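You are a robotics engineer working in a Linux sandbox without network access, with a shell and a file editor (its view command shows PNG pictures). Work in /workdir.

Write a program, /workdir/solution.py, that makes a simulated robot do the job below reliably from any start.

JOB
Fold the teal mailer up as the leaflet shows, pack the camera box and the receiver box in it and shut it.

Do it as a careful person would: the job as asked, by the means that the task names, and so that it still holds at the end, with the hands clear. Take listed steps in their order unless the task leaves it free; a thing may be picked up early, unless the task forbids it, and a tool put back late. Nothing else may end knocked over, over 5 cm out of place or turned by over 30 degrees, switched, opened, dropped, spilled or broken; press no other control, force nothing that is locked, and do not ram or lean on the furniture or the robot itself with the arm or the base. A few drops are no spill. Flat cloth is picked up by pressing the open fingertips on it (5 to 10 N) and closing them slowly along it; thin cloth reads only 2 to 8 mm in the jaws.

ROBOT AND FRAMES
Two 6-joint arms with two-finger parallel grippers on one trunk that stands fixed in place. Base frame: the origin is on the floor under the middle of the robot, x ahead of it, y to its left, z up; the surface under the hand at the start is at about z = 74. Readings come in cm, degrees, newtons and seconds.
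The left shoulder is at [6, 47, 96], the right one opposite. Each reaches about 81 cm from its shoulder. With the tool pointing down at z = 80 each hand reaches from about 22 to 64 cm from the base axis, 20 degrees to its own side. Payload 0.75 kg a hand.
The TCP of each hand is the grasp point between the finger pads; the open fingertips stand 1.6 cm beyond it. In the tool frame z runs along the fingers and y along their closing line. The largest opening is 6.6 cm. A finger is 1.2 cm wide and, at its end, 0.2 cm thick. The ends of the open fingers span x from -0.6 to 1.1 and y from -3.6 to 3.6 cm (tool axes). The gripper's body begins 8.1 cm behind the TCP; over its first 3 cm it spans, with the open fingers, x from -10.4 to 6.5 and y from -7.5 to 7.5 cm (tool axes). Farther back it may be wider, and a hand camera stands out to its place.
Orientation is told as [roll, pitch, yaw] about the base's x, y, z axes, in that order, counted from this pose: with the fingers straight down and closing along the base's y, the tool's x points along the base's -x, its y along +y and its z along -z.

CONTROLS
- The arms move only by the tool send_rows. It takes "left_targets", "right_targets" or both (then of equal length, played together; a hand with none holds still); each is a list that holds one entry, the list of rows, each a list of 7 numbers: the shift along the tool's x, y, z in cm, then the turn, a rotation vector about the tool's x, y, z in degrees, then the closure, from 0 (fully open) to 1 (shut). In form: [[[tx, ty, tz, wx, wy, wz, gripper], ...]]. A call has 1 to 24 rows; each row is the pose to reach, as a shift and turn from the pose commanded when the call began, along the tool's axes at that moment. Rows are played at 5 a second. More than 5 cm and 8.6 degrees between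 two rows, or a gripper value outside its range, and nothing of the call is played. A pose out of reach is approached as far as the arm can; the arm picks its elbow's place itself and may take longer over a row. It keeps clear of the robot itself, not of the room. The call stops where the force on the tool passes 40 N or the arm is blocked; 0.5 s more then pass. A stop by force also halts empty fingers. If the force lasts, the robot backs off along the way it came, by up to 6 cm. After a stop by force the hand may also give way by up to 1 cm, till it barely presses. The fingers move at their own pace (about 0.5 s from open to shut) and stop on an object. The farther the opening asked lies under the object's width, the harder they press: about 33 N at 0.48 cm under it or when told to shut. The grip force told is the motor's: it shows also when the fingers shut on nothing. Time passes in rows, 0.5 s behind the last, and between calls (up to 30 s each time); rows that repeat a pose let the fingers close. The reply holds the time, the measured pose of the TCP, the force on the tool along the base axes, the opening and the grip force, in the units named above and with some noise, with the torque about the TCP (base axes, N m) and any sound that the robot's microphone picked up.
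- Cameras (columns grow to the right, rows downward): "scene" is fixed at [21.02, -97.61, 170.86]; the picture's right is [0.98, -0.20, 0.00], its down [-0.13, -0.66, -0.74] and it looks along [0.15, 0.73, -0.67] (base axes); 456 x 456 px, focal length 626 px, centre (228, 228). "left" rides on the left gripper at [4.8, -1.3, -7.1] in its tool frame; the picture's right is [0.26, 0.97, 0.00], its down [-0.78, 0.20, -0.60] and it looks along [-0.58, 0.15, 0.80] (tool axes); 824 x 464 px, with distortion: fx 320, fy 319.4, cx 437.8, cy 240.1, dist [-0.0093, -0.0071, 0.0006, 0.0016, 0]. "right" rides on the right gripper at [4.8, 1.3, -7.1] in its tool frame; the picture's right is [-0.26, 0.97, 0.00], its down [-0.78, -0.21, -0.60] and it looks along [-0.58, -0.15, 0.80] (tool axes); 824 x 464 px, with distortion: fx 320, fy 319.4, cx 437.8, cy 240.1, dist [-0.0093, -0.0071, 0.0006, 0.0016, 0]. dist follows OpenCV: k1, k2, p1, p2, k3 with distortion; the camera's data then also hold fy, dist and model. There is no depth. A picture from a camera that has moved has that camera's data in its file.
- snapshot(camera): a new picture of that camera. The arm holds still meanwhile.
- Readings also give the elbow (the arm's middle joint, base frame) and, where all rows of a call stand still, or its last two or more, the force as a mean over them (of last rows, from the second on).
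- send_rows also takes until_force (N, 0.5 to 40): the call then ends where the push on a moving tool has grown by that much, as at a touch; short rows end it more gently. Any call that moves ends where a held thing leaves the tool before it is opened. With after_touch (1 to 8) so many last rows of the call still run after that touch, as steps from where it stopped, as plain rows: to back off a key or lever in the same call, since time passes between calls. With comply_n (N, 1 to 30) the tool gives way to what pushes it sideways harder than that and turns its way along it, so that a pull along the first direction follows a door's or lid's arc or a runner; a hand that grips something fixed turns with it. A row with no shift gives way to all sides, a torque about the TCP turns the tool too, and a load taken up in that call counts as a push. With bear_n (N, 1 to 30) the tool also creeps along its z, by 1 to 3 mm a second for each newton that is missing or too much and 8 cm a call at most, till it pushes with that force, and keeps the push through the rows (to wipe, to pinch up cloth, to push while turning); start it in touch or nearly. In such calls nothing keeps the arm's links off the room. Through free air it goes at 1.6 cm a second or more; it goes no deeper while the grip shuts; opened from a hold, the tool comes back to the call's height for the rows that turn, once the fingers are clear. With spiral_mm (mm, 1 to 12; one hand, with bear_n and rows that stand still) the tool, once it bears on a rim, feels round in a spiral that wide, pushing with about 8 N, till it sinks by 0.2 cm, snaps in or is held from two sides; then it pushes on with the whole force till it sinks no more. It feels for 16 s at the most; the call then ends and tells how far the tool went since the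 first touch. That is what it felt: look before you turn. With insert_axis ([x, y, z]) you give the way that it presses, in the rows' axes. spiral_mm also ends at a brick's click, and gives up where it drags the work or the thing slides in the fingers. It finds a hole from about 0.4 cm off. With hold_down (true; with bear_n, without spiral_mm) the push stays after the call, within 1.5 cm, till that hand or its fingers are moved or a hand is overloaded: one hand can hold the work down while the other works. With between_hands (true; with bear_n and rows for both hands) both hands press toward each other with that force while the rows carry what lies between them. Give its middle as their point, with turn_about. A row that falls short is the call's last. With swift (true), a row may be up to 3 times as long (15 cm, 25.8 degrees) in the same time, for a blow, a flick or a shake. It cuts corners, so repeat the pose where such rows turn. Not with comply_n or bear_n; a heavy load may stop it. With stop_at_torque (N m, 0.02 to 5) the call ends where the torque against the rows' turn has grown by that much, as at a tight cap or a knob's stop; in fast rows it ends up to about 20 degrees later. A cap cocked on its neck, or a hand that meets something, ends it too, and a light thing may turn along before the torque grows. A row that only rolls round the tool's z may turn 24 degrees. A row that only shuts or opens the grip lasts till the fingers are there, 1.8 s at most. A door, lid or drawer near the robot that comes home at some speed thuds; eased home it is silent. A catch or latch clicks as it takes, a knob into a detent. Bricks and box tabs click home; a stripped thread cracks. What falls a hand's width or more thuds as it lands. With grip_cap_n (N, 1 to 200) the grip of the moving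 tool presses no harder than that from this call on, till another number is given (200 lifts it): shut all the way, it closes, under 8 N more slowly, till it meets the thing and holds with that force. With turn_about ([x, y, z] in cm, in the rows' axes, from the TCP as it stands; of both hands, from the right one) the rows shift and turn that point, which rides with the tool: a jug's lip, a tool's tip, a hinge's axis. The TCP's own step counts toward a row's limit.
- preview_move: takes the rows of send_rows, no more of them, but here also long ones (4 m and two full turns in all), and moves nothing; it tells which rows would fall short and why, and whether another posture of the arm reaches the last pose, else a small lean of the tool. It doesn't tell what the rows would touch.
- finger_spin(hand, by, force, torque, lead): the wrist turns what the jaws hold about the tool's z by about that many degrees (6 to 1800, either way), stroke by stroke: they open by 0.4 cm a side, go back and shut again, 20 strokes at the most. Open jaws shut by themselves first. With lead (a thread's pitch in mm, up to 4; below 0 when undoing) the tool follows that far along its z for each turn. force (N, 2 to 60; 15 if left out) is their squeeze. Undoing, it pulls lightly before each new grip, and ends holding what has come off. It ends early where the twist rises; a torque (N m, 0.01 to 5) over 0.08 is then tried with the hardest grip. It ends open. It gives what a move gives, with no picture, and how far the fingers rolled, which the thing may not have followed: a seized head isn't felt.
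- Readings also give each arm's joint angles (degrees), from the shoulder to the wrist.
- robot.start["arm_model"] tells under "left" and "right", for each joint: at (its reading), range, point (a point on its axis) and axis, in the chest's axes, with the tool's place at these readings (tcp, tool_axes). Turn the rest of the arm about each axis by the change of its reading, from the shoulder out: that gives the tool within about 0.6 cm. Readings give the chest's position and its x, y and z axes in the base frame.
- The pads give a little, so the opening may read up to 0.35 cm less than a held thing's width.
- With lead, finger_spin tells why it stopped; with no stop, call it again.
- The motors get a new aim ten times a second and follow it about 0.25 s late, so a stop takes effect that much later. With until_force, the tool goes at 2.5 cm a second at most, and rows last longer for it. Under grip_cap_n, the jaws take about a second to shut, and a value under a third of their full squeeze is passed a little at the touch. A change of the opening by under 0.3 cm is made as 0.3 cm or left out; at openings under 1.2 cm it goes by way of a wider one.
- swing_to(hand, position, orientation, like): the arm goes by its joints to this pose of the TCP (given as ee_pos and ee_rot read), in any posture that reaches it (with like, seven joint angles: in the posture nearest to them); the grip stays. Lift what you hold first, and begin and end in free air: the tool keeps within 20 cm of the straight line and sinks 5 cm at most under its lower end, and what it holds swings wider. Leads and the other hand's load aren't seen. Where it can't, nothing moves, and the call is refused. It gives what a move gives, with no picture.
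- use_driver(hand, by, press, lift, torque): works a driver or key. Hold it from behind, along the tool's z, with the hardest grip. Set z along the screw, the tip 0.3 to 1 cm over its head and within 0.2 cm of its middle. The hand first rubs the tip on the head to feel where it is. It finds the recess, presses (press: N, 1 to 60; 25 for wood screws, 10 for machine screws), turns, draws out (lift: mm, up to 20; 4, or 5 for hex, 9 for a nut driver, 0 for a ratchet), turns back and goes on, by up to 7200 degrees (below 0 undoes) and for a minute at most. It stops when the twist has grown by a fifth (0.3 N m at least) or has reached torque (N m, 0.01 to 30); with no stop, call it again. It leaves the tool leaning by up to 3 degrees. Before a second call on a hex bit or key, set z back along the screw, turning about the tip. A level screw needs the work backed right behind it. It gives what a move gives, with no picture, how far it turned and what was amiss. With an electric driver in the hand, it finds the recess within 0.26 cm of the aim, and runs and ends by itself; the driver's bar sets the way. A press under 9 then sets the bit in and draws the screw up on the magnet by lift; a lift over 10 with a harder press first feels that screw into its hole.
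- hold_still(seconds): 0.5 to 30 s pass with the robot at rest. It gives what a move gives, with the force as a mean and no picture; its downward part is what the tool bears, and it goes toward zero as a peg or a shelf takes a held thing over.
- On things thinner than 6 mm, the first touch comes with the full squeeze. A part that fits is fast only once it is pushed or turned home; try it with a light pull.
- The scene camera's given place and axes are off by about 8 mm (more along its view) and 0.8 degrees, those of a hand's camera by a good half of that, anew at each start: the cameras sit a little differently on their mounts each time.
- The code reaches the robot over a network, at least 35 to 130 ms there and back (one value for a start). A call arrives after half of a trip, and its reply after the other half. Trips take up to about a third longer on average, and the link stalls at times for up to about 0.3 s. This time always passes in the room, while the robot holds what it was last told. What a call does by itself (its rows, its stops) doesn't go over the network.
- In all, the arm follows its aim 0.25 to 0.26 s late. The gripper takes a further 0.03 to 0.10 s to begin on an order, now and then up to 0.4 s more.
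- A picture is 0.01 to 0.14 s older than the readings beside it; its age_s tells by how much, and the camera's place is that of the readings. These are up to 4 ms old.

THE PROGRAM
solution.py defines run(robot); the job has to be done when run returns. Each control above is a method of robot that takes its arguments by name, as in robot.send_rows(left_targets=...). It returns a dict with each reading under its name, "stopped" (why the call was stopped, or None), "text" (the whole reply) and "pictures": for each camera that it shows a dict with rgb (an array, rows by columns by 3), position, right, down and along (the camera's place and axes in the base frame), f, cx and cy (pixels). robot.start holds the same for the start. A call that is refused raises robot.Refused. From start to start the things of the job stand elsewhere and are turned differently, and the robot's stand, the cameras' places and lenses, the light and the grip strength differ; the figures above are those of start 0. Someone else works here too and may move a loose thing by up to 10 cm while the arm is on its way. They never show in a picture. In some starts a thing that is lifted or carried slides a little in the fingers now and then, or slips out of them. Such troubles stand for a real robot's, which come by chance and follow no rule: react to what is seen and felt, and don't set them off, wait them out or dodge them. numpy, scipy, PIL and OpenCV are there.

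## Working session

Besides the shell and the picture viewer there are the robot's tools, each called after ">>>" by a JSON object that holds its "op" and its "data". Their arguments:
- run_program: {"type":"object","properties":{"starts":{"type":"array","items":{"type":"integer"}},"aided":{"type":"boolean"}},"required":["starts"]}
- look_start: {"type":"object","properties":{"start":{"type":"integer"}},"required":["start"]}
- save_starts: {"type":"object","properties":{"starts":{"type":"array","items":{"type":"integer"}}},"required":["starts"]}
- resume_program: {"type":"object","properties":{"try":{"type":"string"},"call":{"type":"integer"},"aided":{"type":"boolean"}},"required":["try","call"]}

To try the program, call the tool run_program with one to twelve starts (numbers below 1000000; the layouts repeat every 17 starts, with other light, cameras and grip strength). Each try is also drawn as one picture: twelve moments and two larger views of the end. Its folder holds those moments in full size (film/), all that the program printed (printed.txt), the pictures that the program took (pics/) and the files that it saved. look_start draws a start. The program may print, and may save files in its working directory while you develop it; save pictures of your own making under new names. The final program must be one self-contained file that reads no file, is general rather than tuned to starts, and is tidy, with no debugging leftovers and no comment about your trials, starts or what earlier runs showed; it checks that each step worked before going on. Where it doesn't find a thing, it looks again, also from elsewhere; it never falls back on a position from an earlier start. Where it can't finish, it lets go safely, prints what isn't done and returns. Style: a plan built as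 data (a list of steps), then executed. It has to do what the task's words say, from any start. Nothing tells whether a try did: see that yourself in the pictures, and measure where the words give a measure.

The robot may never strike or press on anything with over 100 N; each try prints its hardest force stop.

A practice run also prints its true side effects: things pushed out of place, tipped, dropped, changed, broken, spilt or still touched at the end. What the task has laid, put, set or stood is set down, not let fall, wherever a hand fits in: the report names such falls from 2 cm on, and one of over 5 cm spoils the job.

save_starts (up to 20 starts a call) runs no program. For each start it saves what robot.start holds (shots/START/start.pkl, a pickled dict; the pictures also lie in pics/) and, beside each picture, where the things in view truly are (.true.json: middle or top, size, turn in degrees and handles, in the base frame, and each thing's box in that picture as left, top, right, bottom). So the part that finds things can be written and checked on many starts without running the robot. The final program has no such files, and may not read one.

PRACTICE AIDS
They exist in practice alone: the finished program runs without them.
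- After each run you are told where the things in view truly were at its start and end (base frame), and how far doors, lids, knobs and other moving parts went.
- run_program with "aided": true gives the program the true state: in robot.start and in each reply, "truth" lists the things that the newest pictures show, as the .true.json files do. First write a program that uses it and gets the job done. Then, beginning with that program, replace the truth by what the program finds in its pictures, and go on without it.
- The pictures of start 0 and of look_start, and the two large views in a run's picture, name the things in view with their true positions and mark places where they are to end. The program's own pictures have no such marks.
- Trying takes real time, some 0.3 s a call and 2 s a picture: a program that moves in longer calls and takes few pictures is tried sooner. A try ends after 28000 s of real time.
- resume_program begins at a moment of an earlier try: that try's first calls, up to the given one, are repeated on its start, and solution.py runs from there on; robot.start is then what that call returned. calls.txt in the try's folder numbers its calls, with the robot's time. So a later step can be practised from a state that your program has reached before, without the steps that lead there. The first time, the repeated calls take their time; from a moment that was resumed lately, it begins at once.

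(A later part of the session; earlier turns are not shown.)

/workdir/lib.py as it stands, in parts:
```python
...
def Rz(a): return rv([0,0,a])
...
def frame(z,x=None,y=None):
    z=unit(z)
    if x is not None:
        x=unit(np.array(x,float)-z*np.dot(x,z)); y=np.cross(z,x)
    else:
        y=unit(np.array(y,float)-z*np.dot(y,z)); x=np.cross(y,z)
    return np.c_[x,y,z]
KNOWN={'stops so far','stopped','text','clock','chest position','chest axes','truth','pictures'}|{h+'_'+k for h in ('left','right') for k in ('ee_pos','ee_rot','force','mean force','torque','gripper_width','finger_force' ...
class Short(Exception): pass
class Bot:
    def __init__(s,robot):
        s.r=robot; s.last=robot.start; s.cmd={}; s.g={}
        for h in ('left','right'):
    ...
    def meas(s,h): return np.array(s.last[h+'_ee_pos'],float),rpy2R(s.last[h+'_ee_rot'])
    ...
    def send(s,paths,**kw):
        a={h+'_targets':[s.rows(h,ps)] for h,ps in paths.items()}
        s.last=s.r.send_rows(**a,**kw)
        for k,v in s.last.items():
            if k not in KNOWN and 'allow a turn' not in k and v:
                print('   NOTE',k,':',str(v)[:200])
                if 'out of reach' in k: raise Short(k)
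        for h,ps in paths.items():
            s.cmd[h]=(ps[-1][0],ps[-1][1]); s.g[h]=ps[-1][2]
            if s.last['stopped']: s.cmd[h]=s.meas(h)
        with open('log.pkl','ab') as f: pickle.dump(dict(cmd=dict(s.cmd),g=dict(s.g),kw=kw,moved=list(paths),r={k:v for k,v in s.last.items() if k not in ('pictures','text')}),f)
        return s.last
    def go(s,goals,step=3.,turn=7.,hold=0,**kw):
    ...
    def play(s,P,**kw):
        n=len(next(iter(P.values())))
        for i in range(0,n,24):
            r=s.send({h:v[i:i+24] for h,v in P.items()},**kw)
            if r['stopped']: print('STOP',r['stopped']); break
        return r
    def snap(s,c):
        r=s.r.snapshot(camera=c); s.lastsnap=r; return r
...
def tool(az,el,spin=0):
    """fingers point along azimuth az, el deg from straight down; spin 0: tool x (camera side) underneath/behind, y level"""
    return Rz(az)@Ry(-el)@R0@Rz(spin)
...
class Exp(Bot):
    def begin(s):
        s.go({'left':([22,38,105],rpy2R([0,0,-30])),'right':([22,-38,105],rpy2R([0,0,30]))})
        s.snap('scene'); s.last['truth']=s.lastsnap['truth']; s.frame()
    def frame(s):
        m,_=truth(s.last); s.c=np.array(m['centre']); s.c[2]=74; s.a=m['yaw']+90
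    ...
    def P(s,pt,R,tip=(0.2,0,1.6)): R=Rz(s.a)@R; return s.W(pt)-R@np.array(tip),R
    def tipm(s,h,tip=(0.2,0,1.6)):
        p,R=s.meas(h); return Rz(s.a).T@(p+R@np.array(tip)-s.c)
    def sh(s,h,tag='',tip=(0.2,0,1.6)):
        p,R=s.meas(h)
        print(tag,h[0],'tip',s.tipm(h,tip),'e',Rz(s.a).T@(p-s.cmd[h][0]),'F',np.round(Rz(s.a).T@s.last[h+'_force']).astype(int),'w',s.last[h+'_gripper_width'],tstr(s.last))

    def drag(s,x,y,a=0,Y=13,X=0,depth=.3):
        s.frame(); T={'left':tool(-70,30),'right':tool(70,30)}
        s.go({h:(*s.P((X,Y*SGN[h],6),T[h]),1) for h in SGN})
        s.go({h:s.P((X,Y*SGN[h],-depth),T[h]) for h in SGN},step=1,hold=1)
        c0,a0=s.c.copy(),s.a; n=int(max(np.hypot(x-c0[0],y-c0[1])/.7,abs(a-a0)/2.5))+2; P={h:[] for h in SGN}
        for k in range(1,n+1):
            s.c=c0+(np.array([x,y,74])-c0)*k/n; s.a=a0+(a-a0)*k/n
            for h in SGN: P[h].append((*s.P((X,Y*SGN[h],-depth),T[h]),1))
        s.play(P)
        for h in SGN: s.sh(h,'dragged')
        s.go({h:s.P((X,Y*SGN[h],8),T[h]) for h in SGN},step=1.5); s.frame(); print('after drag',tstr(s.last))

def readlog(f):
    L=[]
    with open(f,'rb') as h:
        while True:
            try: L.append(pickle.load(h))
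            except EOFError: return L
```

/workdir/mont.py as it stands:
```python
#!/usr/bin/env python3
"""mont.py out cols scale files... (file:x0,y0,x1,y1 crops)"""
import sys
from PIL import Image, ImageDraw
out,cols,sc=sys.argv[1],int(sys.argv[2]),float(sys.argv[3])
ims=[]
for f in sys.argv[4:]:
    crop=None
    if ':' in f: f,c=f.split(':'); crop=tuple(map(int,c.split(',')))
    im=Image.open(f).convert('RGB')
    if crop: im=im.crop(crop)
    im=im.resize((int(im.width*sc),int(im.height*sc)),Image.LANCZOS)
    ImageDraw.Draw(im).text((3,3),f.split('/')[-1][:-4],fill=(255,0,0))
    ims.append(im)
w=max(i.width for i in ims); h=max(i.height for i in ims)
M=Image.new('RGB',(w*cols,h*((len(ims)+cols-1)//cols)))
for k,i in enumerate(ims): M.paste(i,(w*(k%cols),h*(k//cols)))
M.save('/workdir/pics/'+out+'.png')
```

```bash
cd /workdir && head -24 runs/013_start13/printed.txt; python3 mont.py m 3 1 runs/013_start13/film/0[1-6]*
```

```text
 r tip [ 0.56 -2.35  0.91] e [0.53 0.61 2.08] F [ -6 -11  19] w 0.0 M[34.0, 7.6, 74.1] y1 t0 
[-0.2   2.31 -2.84]
 l tip [-0.38 23.48  4.32] e [-0.39 -0.12  0.32] F [-4  2  4] w 6.6 M[34.1, 7.7, 74.1] y1 t0 
down l tip [-0.04 23.36  0.01] e [-0.02 -0.23  0.53] F [-5  5 12] w 6.59 M[34.1, 7.7, 74.1] y1 t0 
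 l tip [-0.04 23.31  0.01] e [0.13 0.93 0.51] F [-14  17  23] w 6.6 M[34.1, 7.7, 74.1] y1 t0 
   NOTE stopped in row 3 (left hand) : the force on the tool passed its limit at 43 N (the readings are from after the stop); the commanded pose is now the measured one
STOP stopped in row 3 (left hand): the force on the tool passed its limit at 43 N (the readings are from after the stop); the commanded pose is now the measured one
push l tip [ 0.01 23.32  0.02] e [0. 0. 0.] F [-2  2  7] w 6.58 M[34.1, 7.8, 74.1] y1 t0 
arc5 l tip [-0.16 21.33  0.3 ] e [-0.18  0.39 -0.18] F [-2  3  0] w 6.6 M[34.4, 6.2, 74.2] y3 t0 Lt=1 Li=1
arc10 l tip [-0.24 21.2   0.45] e [-0.25  0.29 -0.59] F [ 1  1 -5] w 6.6 M[34.4, 6.1, 74.2] y3 t0 Lt=1 Li=1
arc20 l tip [-0.41 20.91  1.48] e [-0.42  0.23 -0.65] F [ 0  0 -5] w 6.6 M[34.4, 6.1, 74.2] y3 t0 Lt=1 Li=1
arc30 l tip [-0.48 20.67  2.62] e [-0.49  0.36 -0.53] F [ 0  0 -5] w 6.6 M[34.4, 6.1, 74.1] y3 t0 Lt=1 Li=1
release l tip [-0.12 23.98  2.9 ] e [-0.15 -0.03 -0.31] F [ 5 -2 -4] w 6.6 M[34.4, 6.1, 74.1] y3 t0 Lt=1 Li=1
later l tip [-0.19 24.01  2.94] e [-0.22 -0.01 -0.27] F [ 4 -1 -5] w 6.6 M[34.4, 6.1, 74.1] y3 t0 Lt=1 Li=1
down l tip [-0.   23.75  0.02] e [-0.03  0.16  0.53] F [-7  6 16] w 6.59 M[34.4, 6.1, 74.1] y3 t0 Lt=1 Li=1
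 l tip [ 0.04 23.7  -0.02] e [0.17 1.32 0.49] F [-16  19  30] w 6.6 M[34.4, 6.1, 74.1] y3 t0 Lt=1 Li=1
   NOTE stopped in row 2 (left hand) : the force on the tool passed its limit at 42 N (the readings are from after the stop); the commanded pose is now the measured one
STOP stopped in row 2 (left hand): the force on the tool passed its limit at 42 N (the readings are from after the stop); the commanded pose is now the measured one
push l tip [ 0.02 23.73  0.02] e [0. 0. 0.] F [0 1 4] w 6.58 M[34.4, 6.1, 74.1] y3 t0 Lt=1 Li=1
arc5 l tip [-0.02 21.09  0.47] e [-0.06  0.15  0.  ] F [-4  1  2] w 6.6 M[34.4, 6.1, 74.1] y3 t0 Lt=1 Li=1
arc10 l tip [-0.33 21.19  0.51] e [-0.33  0.28 -0.53] F [ 1  0 -5] w 6.6 M[34.4, 6.1, 74.1] y3 t0 Lt=1 Li=1
arc20 l tip [-0.41 20.91  1.56] e [-0.4   0.23 -0.57] F [-1  0 -6] w 6.6 M[34.4, 6.1, 74.1] y3 t0 Lt=1 Li=1
arc30 l tip [-0.4  20.68  2.5 ] e [-0.39  0.36 -0.65] F [-1  1 -6] w 6.6 M[34.4, 6.1, 74.1] y3 t0 Lt=1 Li=1
arc40 l tip [-0.46 20.15  3.03] e [-0.45  0.33 -0.62] F [ 0  0 -5] w 6.6 M[34.4, 6.1, 74.1] y3 t0 Lt=1 Li=1
```

View /workdir/pics/m.png

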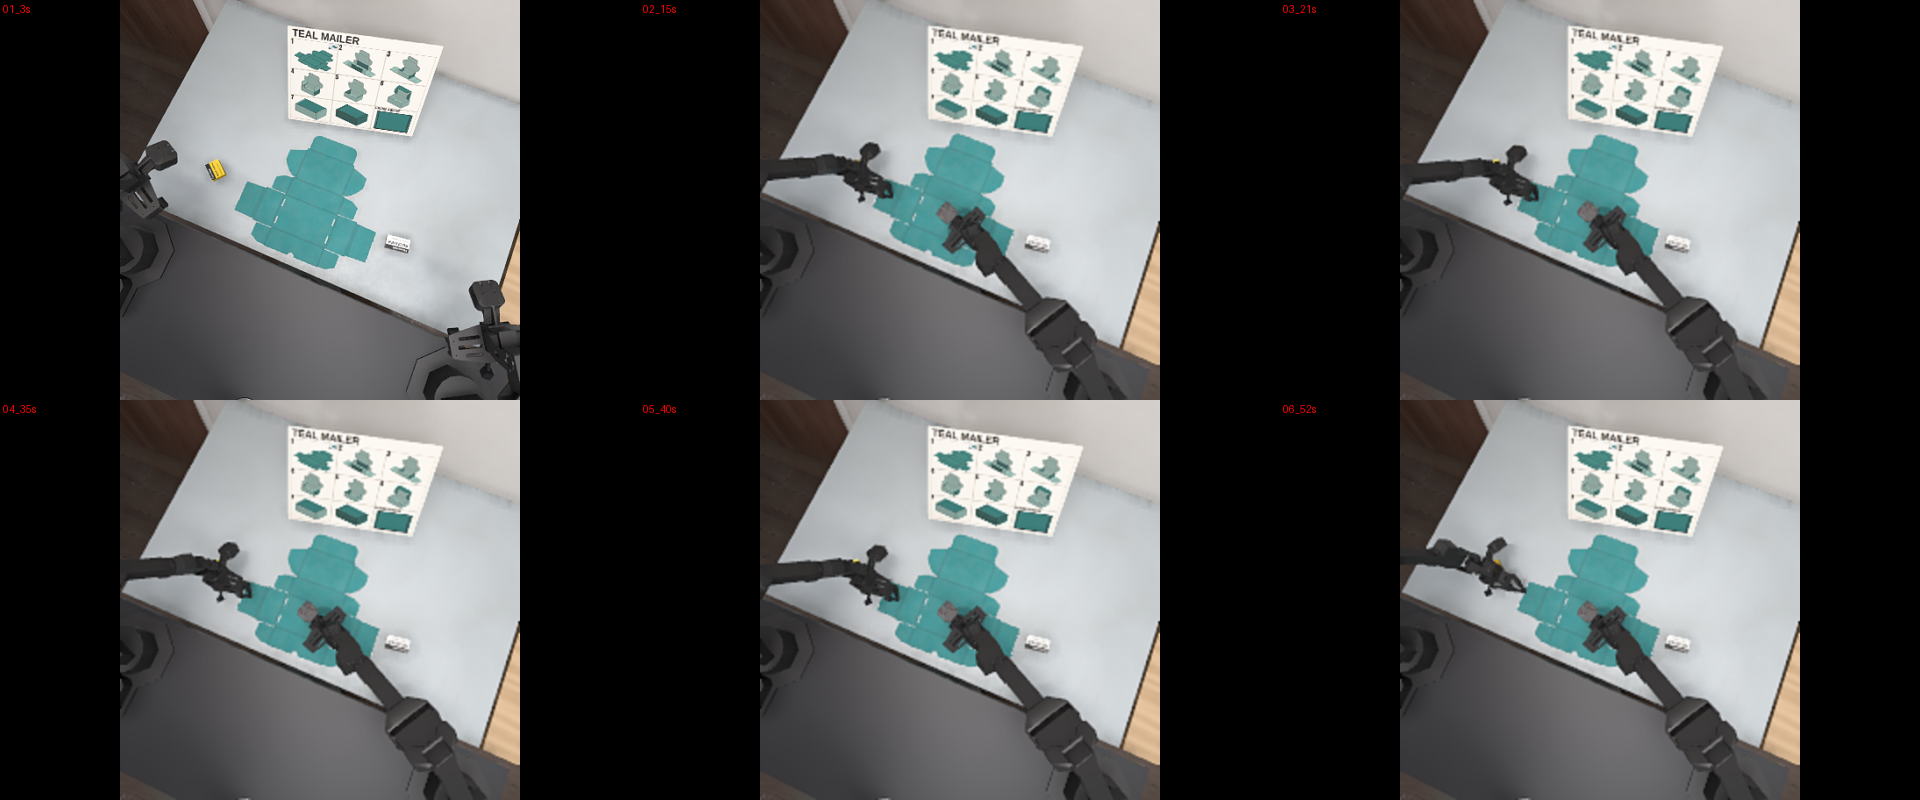

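```bash
cd /workdir
python3 - <<'EOF'
s=open('/workdir/lib.py').read()
s=s.replace("class Short(Exception): pass","""class Short(Exception): pass
_print=print
def out(*a):
    with open('out.txt','a') as f: _print(*a,file=f)""")
s=s.replace("        print(tag,h[0],'tip',s.tipm","        out(tag,h[0],'tip',s.tipm").replace("print('after drag'","out('after drag'")
s=s.replace("""            if s.last['stopped']: s.cmd[h]=s.meas(h)
""","""        if s.last['stopped']:
            for h in s.cmd: s.cmd[h]=s.meas(h)
""").replace("print('   NOTE',k,':',str(v)[:200])","out('   NOTE',k,':',str(v)[:90])").replace("print('STOP',r['stopped']); break","break")
open('/workdir/lib.py','w').write(s)
EOF
cat > solution.py <<'EOF'
import sys,os
sys.path.insert(0,'/workdir')
from lib import *
def run(robot):
    b=Exp(robot); b.begin(); P=b.P
    Rr=tool(70,10,0)
    R=tool(-90,15,-90); tip=(0.2,3.3,1.6)
    def go(Y,z,tag='',R=R,step=.4,hold=1,show=True):
        b.go({'left':(*P((0,Y,z),R,tip),0)},step=step,hold=hold)
        if show: b.sh('left',tag,tip)
    b.go({'right':(*P((0,-5,6),Rr),1)})
    b.go({'right':P((0,-5,-1.),Rr)},step=1,hold=2); b.sh('right'); b.frame()
    go(23.4,4,step=3); go(23.4,-.4,'down')
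    p,Rr_=b.cmd['right']
    for d in (1,2,3):
        b.go({'right':(p+Rz(b.a)@[0,d,0],)},step=.4,hold=1); b.sh('right','drag%d'%d); b.sh('left','   ',tip)
    for z in (0.3,.7,1.2,2,3,4):
        go(23.4-.5-z*z/12,z,'up',step=.25)
    b.sh('right')
    b.go({'right':(p+Rz(b.a)@[0,1,0],)},step=.4,hold=1)
    go(26,4,'release',step=1); b.frame()
    b.r.hold_still(seconds=3); go(26,4,'later')
    R2=tool(-90,45,-90)
    go(24,.6,'under',R=R2,step=1)
    for Y,z in ((20,.8),(18,1.5),(16,3),(14,3.5),(12,4),(10,4.5),(8,4.5),(6,4.5)):
        go(Y,z,'at',R=R2,step=1); go(min(24,Y+6),z,'  rel',R=R2,step=1.5)
    b.snap('scene')
EOF
cat > o.sh <<'EOF'
#!/bin/bash
d=$(ls -d /workdir/runs/* | tail -${2:-1} | head -1); echo $d; cat $d/out.txt | sed 's/\[ */[/g; s/  */ /g' | ${1:-cat}
EOF
chmod +x o.sh
```

```text
(no output)
```

>>> {"op": "run_program", "data": {"starts": [13], "aided": true}}

```text
start 13: the program ran to its end; ended at 71 s after 37 calls; force stops 0; side effects: parcel is still touched; picture: runs/014_start13/film.png
truly, at the start (base frame, cm): teal mailer middle [33.6, 6.8, 74.1], turned -89.0 degrees; camera box middle [37.5, 40.2, 75.0], turned 51.0 degrees; teal mailer inside top [34.0, 6.8, 74.3], turned -89.0 degrees; receiver box middle [38.2, -22.7, 74.9], turned 99.0 degrees; teal mailer left wall top middle [33.3, 22.8, 74.1], turned to 0.0 degrees (shut 90.0, open 0.0); teal mailer left inner wall middle [33.2, 26.2, 74.1], turned to 0.0 degrees (shut 90.0, open 0.0); teal mailer left outer wall middle [33.4, 19.3, 74.1], turned to -0.0 degrees (shut 90.0, open 0.0); teal mailer left back ear middle [42.1, 18.5, 74.1], turned to 0.0 degrees (shut 90.0, open 0.0); teal mailer right front ear middle [25.2, -4.8, 74.1],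 turned to -0.0 degrees (shut 90.0, open 0.0); teal mailer right outer wall middle [33.8, -5.7, 74.1], turned to -0.0 degrees (shut 90.0, open 0.0); teal mailer right wall top middle [33.9, -9.2, 74.1], turned to 0.0 degrees (shut 90.0, open 0.0); teal mailer left front ear middle [24.7, 18.2, 74.1], turned to -0.0 degrees (shut 90.0, open 0.0); teal mailer right inner wall middle [34.0, -12.6, 74.1], turned to 0.0 degrees (shut 90.0, open 0.0); teal mailer front wall middle [24.8, 6.7, 74.1], turned to 0.0 degrees (shut 90.0, open 0.0); teal mailer right back ear middle [42.5, -4.5, 74.1], turned to 0.0 degrees (shut 90.0, open 0.0); teal mailer left lid wing middle [50.9, 17.7, 74.1], turned to 0.0 degrees (shut 90.0, open 0.0)
truly, at the end (base frame, cm): teal mailer middle [33.8, 7.2, 74.1], turned -88.0 degrees; camera box middle [37.5, 40.2, 75.0], turned 51.0 degrees; teal mailer inside top [34.2, 7.2, 74.3], turned -88.0 degrees; receiver box middle [38.2, -22.7, 74.9], turned 99.0 degrees; teal mailer left outer wall middle [33.4, 19.7, 74.2], turned to 0.5 degrees (shut 90.0, open 0.0); teal mailer right outer wall middle [34.1, -5.3, 74.2], turned to 0.0 degrees (shut 90.0, open 0.0); teal mailer back wall middle [42.6, 7.5, 74.1], turned to 0.0 degrees (shut 90.0, open 0.0); teal mailer left wall top middle [33.3, 23.2, 74.2], turned to -0.4 degrees (shut 90.0, open 0.0); teal mailer front wall middle [25.0, 6.9, 74.2], turned to 0.1 degrees (shut 90.0, open 0.0); teal mailer right back ear middle [42.8, -4.0, 74.2], turned to 0.0 degrees (shut 90.0, open 0.0); teal mailer left back ear middle [42.1, 18.9, 74.2], turned to 0.0 degrees (shut 90.0, open 0.0); teal mailer left inner wall middle [33.2, 26.6, 74.2], turned to -0.5 degrees (shut 90.0, open 0.0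); teal mailer right wall top middle [34.2, -8.8, 74.2], turned to -0.0 degrees (shut 90.0, open 0.0); teal mailer left front ear middle [24.8, 18.4, 74.2], turned to 0.0 degrees (shut 90.0, open 0.0); teal mailer right front ear middle [25.5, -4.5, 74.2], turned to 0.0 degrees (shut 90.0, open 0.0); teal mailer right inner wall middle [34.3, -12.2, 74.2], turned to -0.0 degrees (shut 90.0, open 0.0)
truly, parts that move: teal mailer left wall top turns from 90 (shut) to 0 (open) degrees: 0 at the start, -0.5 to 13.2 on the way, -0.4 at the end; teal mailer left inner wall turns from 90 (shut) to 0 (open) degrees: 0 at the start, -0.5 to 13 on the way, -0.5 at the end; teal mailer left outer wall turns from 90 (shut) to 0 (open) degrees: -0 at the start, -0 to 4.2 on the way, 0.5 at the end; teal mailer left back ear turns from 90 (shut) to 0 (open) degrees: 0 at the start, 0 to 0 on the way, 0 at the end; teal mailer right front ear turns from 90 (shut) to 0 (open) degrees: -0 at the start, -0 to -0 on the way, 0 at the end; teal mailer right outer wall turns from 90 (shut) to 0 (open) degrees: -0 at the start, -0 to 0.1 on the way, 0 at the end; teal mailer right wall top turns from 90 (shut) to 0 (open) degrees: 0 at the start, 0 to 0 on the way, -0 at the end; teal mailer left front ear turns from 90 (shut) to 0 (open) degrees: -0 at the start, -0 to -0 on the way, 0 at the end
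```

```bash
cd /workdir && ./o.sh
```

```text
/workdir/runs/014_start13
 r tip [0.39 -4.71 0.5 ] e [0.38 0.27 1.5 ] F [-6 -9 16] w 0.0 M[33.7, 7.0, 74.1] y1 t0 
 l tip [-0.32 23.38 4.27] e [-0.31 -0.01 0.28] F [-4 2 4] w 6.6 M[33.7, 7.1, 74.1] y1 t0 
down l tip [0. 23.22 0.07] e [0.01 -0.17 0.48] F [-3 4 10] w 6.6 M[33.8, 7.1, 74.1] y1 t0 
drag1 r tip [0.6 -4.26 0.51] e [0.7 -0.08 1.51] F [-7 -14 15] w 0.0 M[34.0, 7.7, 74.1] y1 t0 
 l tip [0. 23.22 0.06] e [0.01 -0.17 0.47] F [-4 3 11] w 6.6 M[34.0, 7.7, 74.1] y1 t0 
drag2 r tip [0.93 -3.71 0.52] e [1.03 -0.51 1.52] F [-10 -21 20] w 0.0 M[34.1, 7.7, 74.1] y1 t0 
 l tip [0.01 23.25 0.05] e [0.02 -0.14 0.46] F [-3 4 11] w 6.6 M[34.1, 7.7, 74.1] y1 t0 
drag3 r tip [1.22 -2.95 0.5 ] e [1.32 -0.75 1.5 ] F [-8 -21 18] w 0.0 M[34.2, 7.7, 74.1] y1 t0 
 l tip [0.02 23.25 0.05] e [0.03 -0.14 0.46] F [-3 4 12] w 6.6 M[34.2, 7.7, 74.1] y1 t0 
up l tip [-0.03 23.34 0.09] e [-0.01 0.44 -0.22] F [-2 3 -2] w 6.6 M[34.2, 7.9, 74.1] y1 t0 
up l tip [-0.1 23.37 0.31] e [-0.05 0.49 -0.42] F [1 3 -5] w 6.6 M[34.2, 7.9, 74.1] y2 t0 Lo=1
up l tip [-0.11 23.37 0.79] e [-0.06 0.57 -0.44] F [0 4 -5] w 6.6 M[34.2, 7.9, 74.1] y2 t0 Lo=2 Lt=1 Li=1
up l tip [-0.14 23.31 1.47] e [-0.07 0.72 -0.56] F [0 4 -6] w 6.6 M[34.2, 7.9, 74.1] y2 t0 Lo=4 Lt=3 Li=3
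up l tip [-0.14 23.06 2.49] e [-0.07 0.88 -0.55] F [1 5 -4] w 6.6 M[34.2, 7.9, 74.1] y2 t0 Lo=4 Lt=7 Li=7
up l tip [-0.12 22.59 3.43] e [-0.02 0.99 -0.62] F [-2 6 -3] w 6.6 M[34.2, 7.9, 74.1] y2 t0 Lo=3 Lt=13 Li=13
 r tip [1.31 -2.73 0.51] e [1.4 -0.54 1.51] F [-5 -13 16] w 0.0 M[34.2, 7.9, 74.1] y2 t0 Lo=3 Lt=13 Li=13
release l tip [0.15 25.87 3.79] e [0.16 -0.13 -0.21] F [5 -2 -4] w 6.6 M[33.8, 7.5, 74.1] y2 t0 Lo=1 Lt=-0 Li=-0
later l tip [0.13 25.79 3.87] e [0.12 -0.21 -0.13] F [5 -2 -4] w 6.6 M[33.8, 7.4, 74.1] y2 t0 Lo=0 Lt=-0 Li=-0
under l tip [0.51 23.6 0.99] e [0.45 -0.39 0.4 ] F [1 -1 3] w 6.6 M[33.8, 7.4, 74.1] y2 t0 Lo=0 Lt=-0 Li=-0
at l tip [-0.1 19.83 1.12] e [-0.1 -0.15 0.33] F [-3 2 4] w 6.6 M[33.8, 7.4, 74.1] y2 t0 Lo=0 Lt=-0 Li=-0
 rel l tip [0.21 23.78 0.91] e [0.23 -0.2 0.12] F [2 -2 -4] w 6.6 M[33.8, 7.4, 74.1] y2 t0 Lo=0 Lt=-0 Li=-0
at l tip [-0.32 17.89 1.32] e [-0.28 -0.11 -0.18] F [-1 1 -3] w 6.6 M[33.8, 7.4, 74.1] y2 t0 Lo=0 Lt=-0 Li=-0
 rel l tip [0.05 23.67 1.28] e [0.09 -0.31 -0.21] F [4 -1 -6] w 6.6 M[33.8, 7.4, 74.1] y2 t0 Lo=0 Lt=-0 Li=-0
at l tip [-0.5 16.08 2.52] e [-0.44 0.07 -0.48] F [0 1 -5] w 6.6 M[33.7, 7.4, 74.1] y2 t0 Lo=0 Lt=-0 Li=-0
 rel l tip [0.1 21.69 2.82] e [0.15 -0.31 -0.18] F [4 -2 -5] w 6.6 M[33.7, 7.4, 74.1] y2 t0 Lo=0 Lt=-0 Li=-0
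at l tip [-0.08 13.97 3.78] e [-0.08 -0.01 0.29] F [-2 3 3] w 6.6 M[33.7, 7.4, 74.1] y2 t0 Lo=0 Lt=-0 Li=-0
 rel l tip [0.08 19.69 3.24] e [0.12 -0.31 -0.26] F [4 -2 -6] w 6.6 M[33.7, 7.4, 74.1] y2 t0 Lo=0 Lt=-0 Li=-0
at l tip [-0.14 12.07 4.27] e [-0.14 0.08 0.28] F [-4 2 4] w 6.6 M[33.7, 7.4, 74.1] y2 t0 Lo=0 Lt=-0 Li=-0
 rel l tip [-0.06 17.74 3.66] e [-0.02 -0.26 -0.34] F [5 -1 -6] w 6.6 M[33.7, 7.4, 74.1] y2 t0 Lo=0 Lt=-0 Li=-0
at l tip [-0.05 10.15 4.87] e [-0.06 0.15 0.38] F [-3 3 2] w 6.6 M[33.7, 7.3, 74.1] y2 t0 Lo=0 Lt=-0 Li=-0
 rel l tip [-0.01 15.81 4.27] e [0.03 -0.2 -0.23] F [4 -2 -5] w 6.6 M[33.7, 7.3, 74.1] y2 t0 Lo=0 Lt=-0 Li=-0
at l tip [0. 8.04 4.74] e [-0. 0.05 0.25] F [-3 3 3] w 6.6 M[33.7, 7.3, 74.1] y2 t0 Lo=0 Lt=-0 Li=-0
 rel l tip [0.03 13.78 4.18] e [0.07 -0.23 -0.32] F [4 -3 -5] w 6.6 M[33.7, 7.3, 74.1] y2 t0 Lo=0 Lt=-0 Li=-0
at l tip [0.78 7.32 4.41] e [0.83 1.3 -0.1 ] F [-4 13 3] w 6.51 M[33.8, 7.2, 74.1] y2 t0 Lo=0 Li=-0
 rel l tip [-0.01 11.77 4.12] e [0.03 -0.25 -0.38] F [5 -3 -4] w 6.6 M[33.8, 7.2, 74.1] y2 t0 Lo=0 Li=-0
```

```bash
cd /workdir && cat > solution.py <<'EOF'
import sys,os
sys.path.insert(0,'/workdir')
from lib import *
def run(robot):
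    b=Exp(robot); b.begin(); P=b.P
    Rr=tool(70,10,0)
    R=tool(-90,15,-90); tip=(0.2,3.3,1.6)
    def go(Y,z,tag='',R=R,step=.4,hold=1,show=True):
        b.go({'left':(*P((0,Y,z),R,tip),0)},step=step,hold=hold)
        if show: b.sh('left',tag,tip)
    b.go({'right':(*P((0,-8,6),Rr),1)})
    b.go({'right':P((0,-8,-1.),Rr)},step=1,hold=2); b.sh('right'); b.frame()
    go(23.4,4,step=3); go(23.4,-.4,'down')
    p,Rr_=b.cmd['right']
    b.go({'right':(p+Rz(b.a)@[0,2,0],)},step=.4,hold=1); b.sh('right','drag'); b.frame()
    Ye=b.tipm('left',tip)[1]; out('Ye',Ye)
    for th in (5,15,25,35,45,55,65,75):
        t=np.radians(th); r=6.45-.8
        go(Ye-6.45+r*np.cos(t),.3+r*np.sin(t),'arc%d'%th,step=.25)
    go(24,8,'release',step=1); b.frame()
    b.r.hold_still(seconds=3); go(24,8,'later')
    R2=tool(-90,45,-90)
    go(25,1,'under',R=R2,step=1)
    for Y,z in ((19,1.5),(17,3),(15,3.5),(13,4),(11,4.5),(9,4.5),(7,4.5)):
        go(Y,z,'at',R=R2,step=1); go(min(24,Y+8),z,'  rel',R=R2,step=1.5)
    b.snap('scene')
EOF
```

```text
(no output)
```

>>> {"op": "run_program", "data": {"starts": [13], "aided": true}}

```text
start 13: the program ran to its end; ended at 71 s after 34 calls; force stops 0; side effects: parcel is still touched; picture: runs/015_start13/film.png
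truly, at the start (base frame, cm): teal mailer middle [33.6, 6.8, 74.1], turned -89.0 degrees; camera box middle [37.5, 40.2, 75.0], turned 51.0 degrees; teal mailer inside top [34.0, 6.8, 74.3], turned -89.0 degrees; receiver box middle [38.2, -22.7, 74.9], turned 99.0 degrees; teal mailer left wall top middle [33.3, 22.8, 74.1], turned to 0.0 degrees (shut 90.0, open 0.0); teal mailer left inner wall middle [33.2, 26.2, 74.1], turned to 0.0 degrees (shut 90.0, open 0.0); teal mailer left outer wall middle [33.4, 19.3, 74.1], turned to -0.0 degrees (shut 90.0, open 0.0); teal mailer left back ear middle [42.1, 18.5, 74.1], turned to 0.0 degrees (shut 90.0, open 0.0); teal mailer right front ear middle [25.2, -4.8, 74.1], turned to -0.0 degrees (shut 90.0, open 0.0); teal mailer right outer wall middle [33.8, -5.7, 74.1], turned to -0.0 degrees (shut 90.0, open 0.0); teal mailer right wall top middle [33.9, -9.2, 74.1], turned to 0.0 degrees (shut 90.0, open 0.0); teal mailer left front ear middle [24.7, 18.2, 74.1], turned to -0.0 degrees (shut 90.0, open 0.0); teal mailer right inner wall middle [34.0, -12.6, 74.1], turned to 0.0 degrees (shut 90.0, open 0.0); teal mailer front wall middle [24.8, 6.7, 74.1], turned to 0.0 degrees (shut 90.0, open 0.0); teal mailer right back ear middle [42.5, -4.5, 74.1], turned to 0.0 degrees (shut 90.0, open 0.0); teal mailer left lid wing middle [50.9, 17.7, 74.1], turned to 0.0 degrees (shut 90.0, open 0.0)
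truly, at the end (base frame, cm): teal mailer middle [34.6, 8.5, 74.1], turned -90.0 degrees; camera box middle [37.5, 40.2, 75.0], turned 51.0 degrees; teal mailer inside top [35.0, 8.5, 74.3], turned -90.0 degrees; receiver box middle [38.2, -22.7, 74.9], turned 99.0 degrees; teal mailer right outer wall middle [34.6, -4.0, 74.2], turned to 0.6 degrees (shut 90.0, open 0.0); teal mailer left inner wall middle [34.6, 26.8, 76.5], turned to 50.9 degrees (shut 90.0, open 0.0); teal mailer left outer wall middle [34.6, 21.0, 74.2], turned to 0.1 degrees (shut 90.0, open 0.0); teal mailer right wall top middle [34.6, -7.5, 74.2], turned to -0.0 degrees (shut 90.0, open 0.0); teal mailer left wall top middle [34.6, 24.5, 74.2], turned to -1.1 degrees (shut 90.0, open 0.0); teal mailer right back ear middle [43.3, -3.0, 74.2], turned to 1.0 degrees (shut 90.0, open 0.0); teal mailer right front ear middle [25.9, -3.0, 74.2], turned to 1.0 degrees (shut 90.0, open 0.0); teal mailer right inner wall middle [34.6, -10.9, 74.3], turned to -0.0 degrees (shut 90.0, open 0.0); teal mailer left back ear middle [43.2, 20.0, 74.2], turned to -0.0 degrees (shut 90.0, open 0.0); teal mailer back wall middle [43.4, 8.5, 74.1], turned to 0.0 degrees (shut 90.0, open 0.0); teal mailer left front ear middle [25.9, 20.0, 74.2], turned to -0.0 degrees (shut 90.0, open 0.0); teal mailer front wall middle [25.8, 8.5, 74.2], turned to 0.1 degrees (shut 90.0, open 0.0)
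truly, parts that move: teal mailer left wall top turns from 90 (shut) to 0 (open) degrees: 0 at the start, -1.1 to 14.7 on the way, -1.1 at the end; teal mailer left inner wall turns from 90 (shut) to 0 (open) degrees: 0 at the start, 0 to 122.8 on the way, 50.9 at the end; teal mailer left outer wall turns from 90 (shut) to 0 (open) degrees: -0 at the start, -0.1 to 8.7 on the way, 0.1 at the end; teal mailer left back ear turns from 90 (shut) to 0 (open) degrees: 0 at the start, 0 to 0 on the way, -0 at the end; teal mailer right front ear turns from 90 (shut) to 0 (open) degrees: -0 at the start, -0 to 1 on the way, 1 at the end; teal mailer right outer wall turns from 90 (shut) to 0 (open) degrees: -0 at the start, -0 to 0.8 on the way, 0.6 at the end; teal mailer right wall top turns from 90 (shut) to 0 (open) degrees: 0 at the start, 0 to 0 on the way, -0 at the end; teal mailer left front ear turns from 90 (shut) to 0 (open) degrees: -0 at the start, -0 to -0 on the way, -0 at the end
```

```bash
cd /workdir && ./o.sh
```

```text
/workdir/runs/015_start13
 r tip [0.4 -7.73 0.49] e [0.38 0.25 1.49] F [-6 -9 16] w 0.0 M[33.7, 7.1, 74.1] y1 t0 
 l tip [-0.28 23.49 4.34] e [-0.29 0.09 0.34] F [-4 3 4] w 6.6 M[33.8, 7.1, 74.1] y1 t0 
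down l tip [0.03 23.19 0.06] e [0.03 -0.2 0.48] F [-2 3 8] w 6.6 M[33.8, 7.2, 74.1] y1 t0 
drag r tip [0.9 -6.97 0.47] e [1. -0.67 1.47] F [-11 -21 23] w 0.0 M[34.2, 7.8, 74.1] y1 t0 
Ye 22.548301455021925
arc5 l tip [-0.2 22.66 0.42] e [-0.14 0.91 -0.41] F [0 6 -5] w 6.6 M[34.3, 8.0, 74.1] y1 t0 Lo=2
arc15 l tip [-0.19 22.59 1.28] e [-0.12 1. -0.52] F [-1 7 -5] w 6.6 M[34.3, 8.0, 74.1] y1 t0 Lo=2 Lt=4 Li=3
arc25 l tip [-0.19 22.42 2.02] e [-0.11 1.17 -0.72] F [0 8 -5] w 6.6 M[34.4, 8.0, 74.1] y1 t0 Lo=2 Lt=7 Li=7
arc35 l tip [-0.13 22. 2.9 ] e [-0.04 1.24 -0.69] F [-2 8 -4] w 6.6 M[34.4, 8.0, 74.1] y1 t0 Lt=13 Li=13
arc45 l tip [-0.14 21.49 3.8 ] e [-0.03 1.36 -0.55] F [-2 9 -1] w 6.6 M[34.4, 8.0, 74.1] y1 t0 Lt=15 Li=21
arc55 l tip [-0.09 20.88 4.41] e [0.05 1.5 -0.58] F [-4 11 3] w 6.6 M[34.4, 8.0, 74.1] y1 t0 Lt=12 Li=33
arc65 l tip [-0.05 19.65 5.31] e [0.08 1.13 -0.15] F [-6 11 11] w 6.6 M[34.4, 8.0, 74.1] y1 t0 Lt=2 Li=58
arc75 l tip [0.09 17.82 5.9 ] e [0.09 0.26 0.14] F [-4 5 2] w 6.6 M[34.5, 8.2, 74.1] y1 t0 Lo=7 Lt=11 Li=59
release l tip [0.15 23.83 7.76] e [0.15 -0.18 -0.25] F [4 -2 -4] w 6.6 M[34.5, 8.2, 74.1] y0 t0 Li=28 Ro=1 RFe=1 RBe=1
later l tip [-0.21 23.87 8. ] e [-0.21 -0.13 0. ] F [-4 1 -1] w 6.6 M[34.5, 8.3, 74.1] y0 t0 Li=28 Ro=1 RFe=1 RBe=1
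under l tip [0.5 24.63 1.31] e [0.46 -0.35 0.32] F [0 0 2] w 6.6 M[34.5, 8.3, 74.1] y0 t0 Li=28 Ro=1 RFe=1 RBe=1
at l tip [-0.24 18.95 1.43] e [-0.22 -0.04 -0.06] F [-1 2 0] w 6.6 M[34.5, 8.3, 74.2] y0 t0 Lo=3 Lt=2 Li=32 Ro=1 RFe=1 RBe=1
 rel l tip [0.02 23.54 1.34] e [0.05 -0.44 -0.15] F [4 -1 -6] w 6.6 M[34.5, 8.4, 74.1] y0 t0 Lo=1 Lt=1 Li=29 Ro=1 RFe=1 RBe=1
at l tip [-0.25 17.62 2.46] e [-0.17 0.6 -0.55] F [-1 5 -2] w 6.6 M[34.5, 8.4, 74.1] y0 t0 Lo=8 Lt=9 Li=52 Ro=1 RFe=1 RBe=1
 rel l tip [0.03 23.62 2.79] e [0.07 -0.36 -0.2 ] F [4 0 -5] w 6.6 M[34.6, 8.4, 74.1] y0 t0 Lo=1 Lt=1 Li=29 Ro=1 RFe=1 RBe=1
at l tip [0.12 15.3 3.71] e [0.13 0.31 0.22] F [-3 4 3] w 6.6 M[34.6, 8.4, 74.1] y0 t0 Lo=8 Lt=13 Li=101 Ro=1 RFe=1 RBe=1
 rel l tip [0.06 22.7 3.3 ] e [0.09 -0.28 -0.19] F [5 -1 -5] w 6.6 M[34.6, 8.4, 74.1] y0 t0 Lo=1 Lt=1 Li=50 Ro=1 RFe=1 RBe=1
at l tip [0.17 13.33 4.16] e [0.17 0.34 0.17] F [-4 4 3] w 6.6 M[34.6, 8.4, 74.1] y0 t0 Lo=9 Lt=9 Li=123 Ro=1 RFe=1 RBe=1
 rel l tip [-0.01 20.77 3.78] e [0.02 -0.21 -0.21] F [3 0 -5] w 6.6 M[34.6, 8.4, 74.1] y0 t0 Lo=1 Lt=1 Li=62 Ro=1 RFe=1 RBe=1
at l tip [-0.15 10.87 4.65] e [-0.17 -0.12 0.16] F [-3 3 2] w 6.6 M[34.6, 8.4, 74.1] y0 t0 Lt=1 Li=64 Ro=1 RFe=1 RBe=1
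 rel l tip [0.17 18.86 4.13] e [0.2 -0.13 -0.36] F [4 -1 -5] w 6.6 M[34.6, 8.4, 74.1] y0 t0 Lt=-1 Li=51 Ro=1 RFe=1 RBe=1
at l tip [-0.09 9.17 4.73] e [-0.1 0.18 0.24] F [-3 2 4] w 6.6 M[34.6, 8.5, 74.1] y0 t0 Lt=-1 Li=51 Ro=1 RFe=1 RBe=1
 rel l tip [0.15 16.84 4.22] e [0.19 -0.15 -0.27] F [5 -1 -5] w 6.6 M[34.6, 8.5, 74.1] y0 t0 Lt=-1 Li=51 Ro=1 RFe=1 RBe=1
at l tip [-0.03 7.08 4.82] e [-0.04 0.09 0.33] F [-4 2 2] w 6.6 M[34.6, 8.5, 74.1] y0 t0 Lt=-1 Li=51 Ro=1 RFe=1 RBe=1
 rel l tip [0.14 14.72 4.33] e [0.17 -0.28 -0.16] F [4 -2 -5] w 6.6 M[34.6, 8.5, 74.1] y0 t0 Lt=-1 Li=51 Ro=1 RFe=1 RBe=1
```

```bash
cd /workdir
cat >> lib.py <<'EOF'

def resume(b,run):
    L=[e for e in readlog('/workdir/runs/%s/log.pkl'%run) if e['r']['clock']<=b.last['clock']+.05]
    b.cmd=dict(L[-1]['cmd']); b.g=dict(L[-1]['g'])
    with open('log.pkl','ab') as f: pickle.dump(L[-1],f)
EOF
tail -5 runs/015_start13/calls.txt | cut -c1-150
cat > solution.py <<'EOF'
import sys,os
sys.path.insert(0,'/workdir')
from lib import *
def run(robot):
    b=Exp(robot); resume(b,'015_start13'); P=b.P; b.frame()
    tip=(0.2,0,1.6); R=tool(-90,20,0)
    def go(Y,z,tag='',R=R,step=1,hold=1,show=True):
        b.go({'left':(*P((0,Y,z),R,tip),1)},step=step,hold=hold)
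        if show: b.sh('left',tag,tip)
    go(14,10,show=False,step=3); go(25,9,show=False,step=3); go(24,3,show=False)
    def rel(tag):
        go(14,9,show=False); go(24,9,show=False,step=3); go(24,3,tag,step=2)
    go(16,4,show=False); go(13.5,3.5,'a'); rel('  rel')
    go(16,4,show=False); go(13.5,3.5,show=False); go(12.5,2,'b'); rel('  rel')
    go(16,4,show=False); go(13.5,3.5,show=False); go(12.5,2,show=False); go(12,1,'c'); rel('  rel')
    go(16,4,show=False); go(13.5,3.5,show=False); go(12.5,2,show=False); go(12,0,'d'); rel('  rel')
    go(16,4,show=False); go(13.5,3.5,show=False); go(12.5,2,show=False); go(12,0,'e'); b.r.hold_still(seconds=20); rel('  rel')
    b.r.hold_still(seconds=30); go(24,3,'later')
    b.r.hold_still(seconds=30); go(24,3,'later')
    go(24,10,show=False,step=3); go(12,10,show=False,step=3); go(12,4,show=False,step=2)
    for Y in (16,17,18,19,20):
        go(Y,4,'back'); go(12,4,'  rel',step=2)
EOF
```

```text
30 64.6 s send_rows
31 66.6 s send_rows
32 69.3 s send_rows
33 71.3 s send_rows
34 71.4 s snapshot
```

>>> {"op": "resume_program", "data": {"try": "015_start13", "call": 33, "aided": true}}

```text
start 13: the program ran to its end; ended at 239 s after 53 calls; force stops 0; side effects: parcel is still touched; picture: runs/016_start13/film.png
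truly, at the start (base frame, cm): teal mailer middle [33.6, 6.8, 74.1], turned -89.0 degrees; camera box middle [37.5, 40.2, 75.0], turned 51.0 degrees; teal mailer inside top [34.0, 6.8, 74.3], turned -89.0 degrees; receiver box middle [38.2, -22.7, 74.9], turned 99.0 degrees; teal mailer left wall top middle [33.3, 22.8, 74.1], turned to 0.0 degrees (shut 90.0, open 0.0); teal mailer left inner wall middle [33.2, 26.2, 74.1], turned to 0.0 degrees (shut 90.0, open 0.0); teal mailer left outer wall middle [33.4, 19.3, 74.1], turned to -0.0 degrees (shut 90.0, open 0.0); teal mailer left back ear middle [42.1, 18.5, 74.1], turned to 0.0 degrees (shut 90.0, open 0.0); teal mailer right front ear middle [25.2, -4.8, 74.1], turned to -0.0 degrees (shut 90.0, open 0.0); teal mailer right outer wall middle [33.8, -5.7, 74.1], turned to -0.0 degrees (shut 90.0, open 0.0); teal mailer right wall top middle [33.9, -9.2, 74.1], turned to 0.0 degrees (shut 90.0, open 0.0); teal mailer left front ear middle [24.7, 18.2, 74.1], turned to -0.0 degrees (shut 90.0, open 0.0); teal mailer right inner wall middle [34.0, -12.6, 74.1], turned to 0.0 degrees (shut 90.0, open 0.0); teal mailer front wall middle [24.8, 6.7, 74.1], turned to 0.0 degrees (shut 90.0, open 0.0); teal mailer right back ear middle [42.5, -4.5, 74.1], turned to 0.0 degrees (shut 90.0, open 0.0); teal mailer left lid wing middle [50.9, 17.7, 74.1], turned to 0.0 degrees (shut 90.0, open 0.0)
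truly, at the end (base frame, cm): teal mailer middle [34.9, 8.7, 74.1], turned -92.0 degrees; camera box middle [37.5, 40.2, 75.0], turned 51.0 degrees; teal mailer inside top [35.3, 8.6, 74.3], turned -92.0 degrees; receiver box middle [38.2, -22.7, 74.9], turned 99.0 degrees; teal mailer right outer wall middle [34.5, -3.8, 74.2], turned to 0.4 degrees (shut 90.0, open 0.0); teal mailer left inner wall middle [35.4, 25.9, 77.2], turned to 64.0 degrees (shut 90.0, open 0.0); teal mailer left outer wall middle [35.3, 21.2, 74.1], turned to -0.0 degrees (shut 90.0, open 0.0); teal mailer left wall top middle [35.4, 24.6, 74.2], turned to 8.7 degrees (shut 90.0, open 0.0); teal mailer right wall top middle [34.4, -7.3, 74.2], turned to -0.0 degrees (shut 90.0, open 0.0); teal mailer right back ear middle [43.2, -3.1, 74.2], turned to 0.8 degrees (shut 90.0, open 0.0); teal mailer left front ear middle [26.6, 20.4, 74.2], turned to -0.0 degrees (shut 90.0, open 0.0); teal mailer right front ear middle [25.9, -2.6, 74.2], turned to 0.8 degrees (shut 90.0, open 0.0); teal mailer left back ear middle [43.9, 19.9, 74.2], turned to -0.0 degrees (shut 90.0, open 0.0); teal mailer right inner wall middle [34.3, -10.7, 74.2], turned to -0.0 degrees (shut 90.0, open 0.0); teal mailer back wall middle [43.7, 8.4, 74.1], turned to 0.0 degrees (shut 90.0, open 0.0); teal mailer front wall middle [26.1, 8.9, 74.2], turned to 0.1 degrees (shut 90.0, open 0.0)
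truly, parts that move: teal mailer left wall top turns from 90 (shut) to 0 (open) degrees: 0 at the start, -1.1 to 25.8 on the way, 8.7 at the end; teal mailer left inner wall turns from 90 (shut) to 0 (open) degrees: 0 at the start, 0 to 154.5 on the way, 64 at the end; teal mailer left outer wall turns from 90 (shut) to 0 (open) degrees: -0 at the start, -0.3 to 8.7 on the way, -0 at the end; teal mailer left back ear turns from 90 (shut) to 0 (open) degrees: 0 at the start, 0 to 0 on the way, -0 at the end; teal mailer right front ear turns from 90 (shut) to 0 (open) degrees: -0 at the start, -0 to 1 on the way, 0.8 at the end; teal mailer right outer wall turns from 90 (shut) to 0 (open) degrees: -0 at the start, -0 to 0.8 on the way, 0.4 at the end; teal mailer right wall top turns from 90 (shut) to 0 (open) degrees: 0 at the start, 0 to 0 on the way, -0 at the end; teal mailer left front ear turns from 90 (shut) to 0 (open) degrees: -0 at the start, -0 to -0 on the way, -0 at the end
```

```bash
cd /workdir && ./o.sh
```

```text
/workdir/runs/016_start13
a l tip [0.01 13.76 3.64] e [0.01 0.26 0.14] F [-4 5 3] w 0.0 M[34.8, 8.4, 74.1] y-1 t0 Lo=6 Lt=8 Li=124 Ro=1 RFe=1 RBe=1
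 rel l tip [0.37 23.72 3.63] e [0.36 -0.26 0.63] F [0 -1 4] w 0.0 M[34.8, 8.4, 74.1] y-1 t0 Lo=1 Lt=1 Li=66 Ro=1 RFe=1 RBe=1
b l tip [0.05 12.92 2.21] e [0.05 0.42 0.21] F [-4 4 4] w 0.0 M[34.8, 8.5, 74.1] y-1 t0 Lo=2 Lt=8 Li=146 Ro=1 RFe=1 RBe=1
 rel l tip [0.29 23.74 3.26] e [0.28 -0.24 0.26] F [1 0 3] w 0.0 M[34.8, 8.5, 74.1] y-1 t0 Lo=1 Lt=1 Li=74 Ro=1 RFe=1 RBe=1
c l tip [0.16 12.33 1.21] e [0.16 0.33 0.21] F [-4 6 7] w 0.0 M[34.8, 8.5, 74.1] y-1 t0 Lt=17 Li=154 Ro=1 RFe=1 RBe=1
 rel l tip [0.46 23.83 3.26] e [0.45 -0.15 0.26] F [2 0 3] w 0.0 M[34.8, 8.5, 74.1] y-1 t0 Lo=1 Lt=4 Li=84 Ro=0 RFe=1 RBe=1
d l tip [-0.05 12.36 0.77] e [-0.05 0.37 0.77] F [-12 13 24] w 0.0 M[34.9, 8.5, 74.1] y-1 t0 Lt=26 Li=154 Ro=0 RFe=1 RBe=1
 rel l tip [0.28 23.7 3.51] e [0.27 -0.28 0.51] F [1 0 3] w 0.0 M[34.9, 8.5, 74.1] y-1 t0 Lo=1 Lt=10 Li=88 Ro=0 RFe=1 RBe=1
e l tip [-0.04 12.3 0.77] e [-0.04 0.31 0.77] F [-12 14 25] w 0.0 M[34.9, 8.5, 74.1] y-1 t0 Lt=26 Li=154 Ro=0 RFe=1 RBe=1
 rel l tip [0.37 23.86 3.18] e [0.36 -0.12 0.18] F [0 0 3] w 0.0 M[34.9, 8.5, 74.1] y-2 t0 Lo=1 Lt=13 Li=92 Ro=0 RFe=1 RBe=1
later l tip [0.2 23.86 2.99] e [0.19 -0.13 -0.01] F [-1 0 1] w 0.0 M[34.9, 8.6, 74.1] y-2 t0 Lo=1 Lt=12 Li=92 Ro=0 RFe=1 RBe=1
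later l tip [0.13 23.86 2.94] e [0.13 -0.13 -0.06] F [-1 0 1] w 0.0 M[34.9, 8.6, 74.1] y-2 t0 Lo=1 Lt=12 Li=92 RFe=1 RBe=1
back l tip [0.04 15.74 3.89] e [0.05 -0.26 -0.11] F [5 -3 -3] w 0.0 M[34.9, 8.6, 74.1] y-2 t0 Lt=8 Li=67 RFe=1 RBe=1
 rel l tip [-0.06 12.03 4.26] e [-0.06 0.03 0.26] F [-5 3 2] w 0.0 M[34.9, 8.6, 74.1] y-2 t0 Lt=9 Li=74 RFe=1 RBe=1
back l tip [0.12 16.79 3.89] e [0.13 -0.21 -0.11] F [6 -4 -4] w 0.0 M[34.9, 8.6, 74.1] y-2 t0 Lt=8 Li=59 RFe=1 RBe=1
 rel l tip [-0.11 12. 4.22] e [-0.11 0. 0.22] F [-3 3 3] w 0.0 M[34.9, 8.6, 74.1] y-2 t0 Lt=9 Li=74 RFe=1 RBe=1
back l tip [-0.03 17.62 3.73] e [-0.02 -0.38 -0.27] F [5 -3 -4] w 0.0 M[34.9, 8.6, 74.2] y-2 t0 Lt=7 Li=52 RFe=1 RBe=1
 rel l tip [-0.08 11.97 4.15] e [-0.08 -0.03 0.15] F [-3 3 3] w 0.0 M[34.9, 8.6, 74.1] y-2 t0 Lt=9 Li=74 RFe=1 RBe=1
back l tip [-0.04 18.67 3.8 ] e [-0.03 -0.33 -0.2 ] F [4 -3 -4] w 0.0 M[34.9, 8.6, 74.2] y-2 t0 Lt=6 Li=43 RFe=1 RBe=1
 rel l tip [0.1 12.06 4.24] e [0.1 0.06 0.24] F [-4 2 2] w 0.0 M[34.9, 8.7, 74.1] y-2 t0 Lt=9 Li=72 RFe=1 RBe=1
back l tip [0.15 19.73 3.78] e [0.15 -0.27 -0.22] F [5 -2 -4] w 0.0 M[34.9, 8.7, 74.2] y-2 t0 Lt=5 Li=35 RFe=1 RBe=1
 rel l tip [0.08 12.16 4.19] e [0.08 0.16 0.19] F [-4 3 3] w 0.0 M[34.9, 8.7, 74.1] y-2 t0 Lt=9 Li=64 RFe=1 RBe=1
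```

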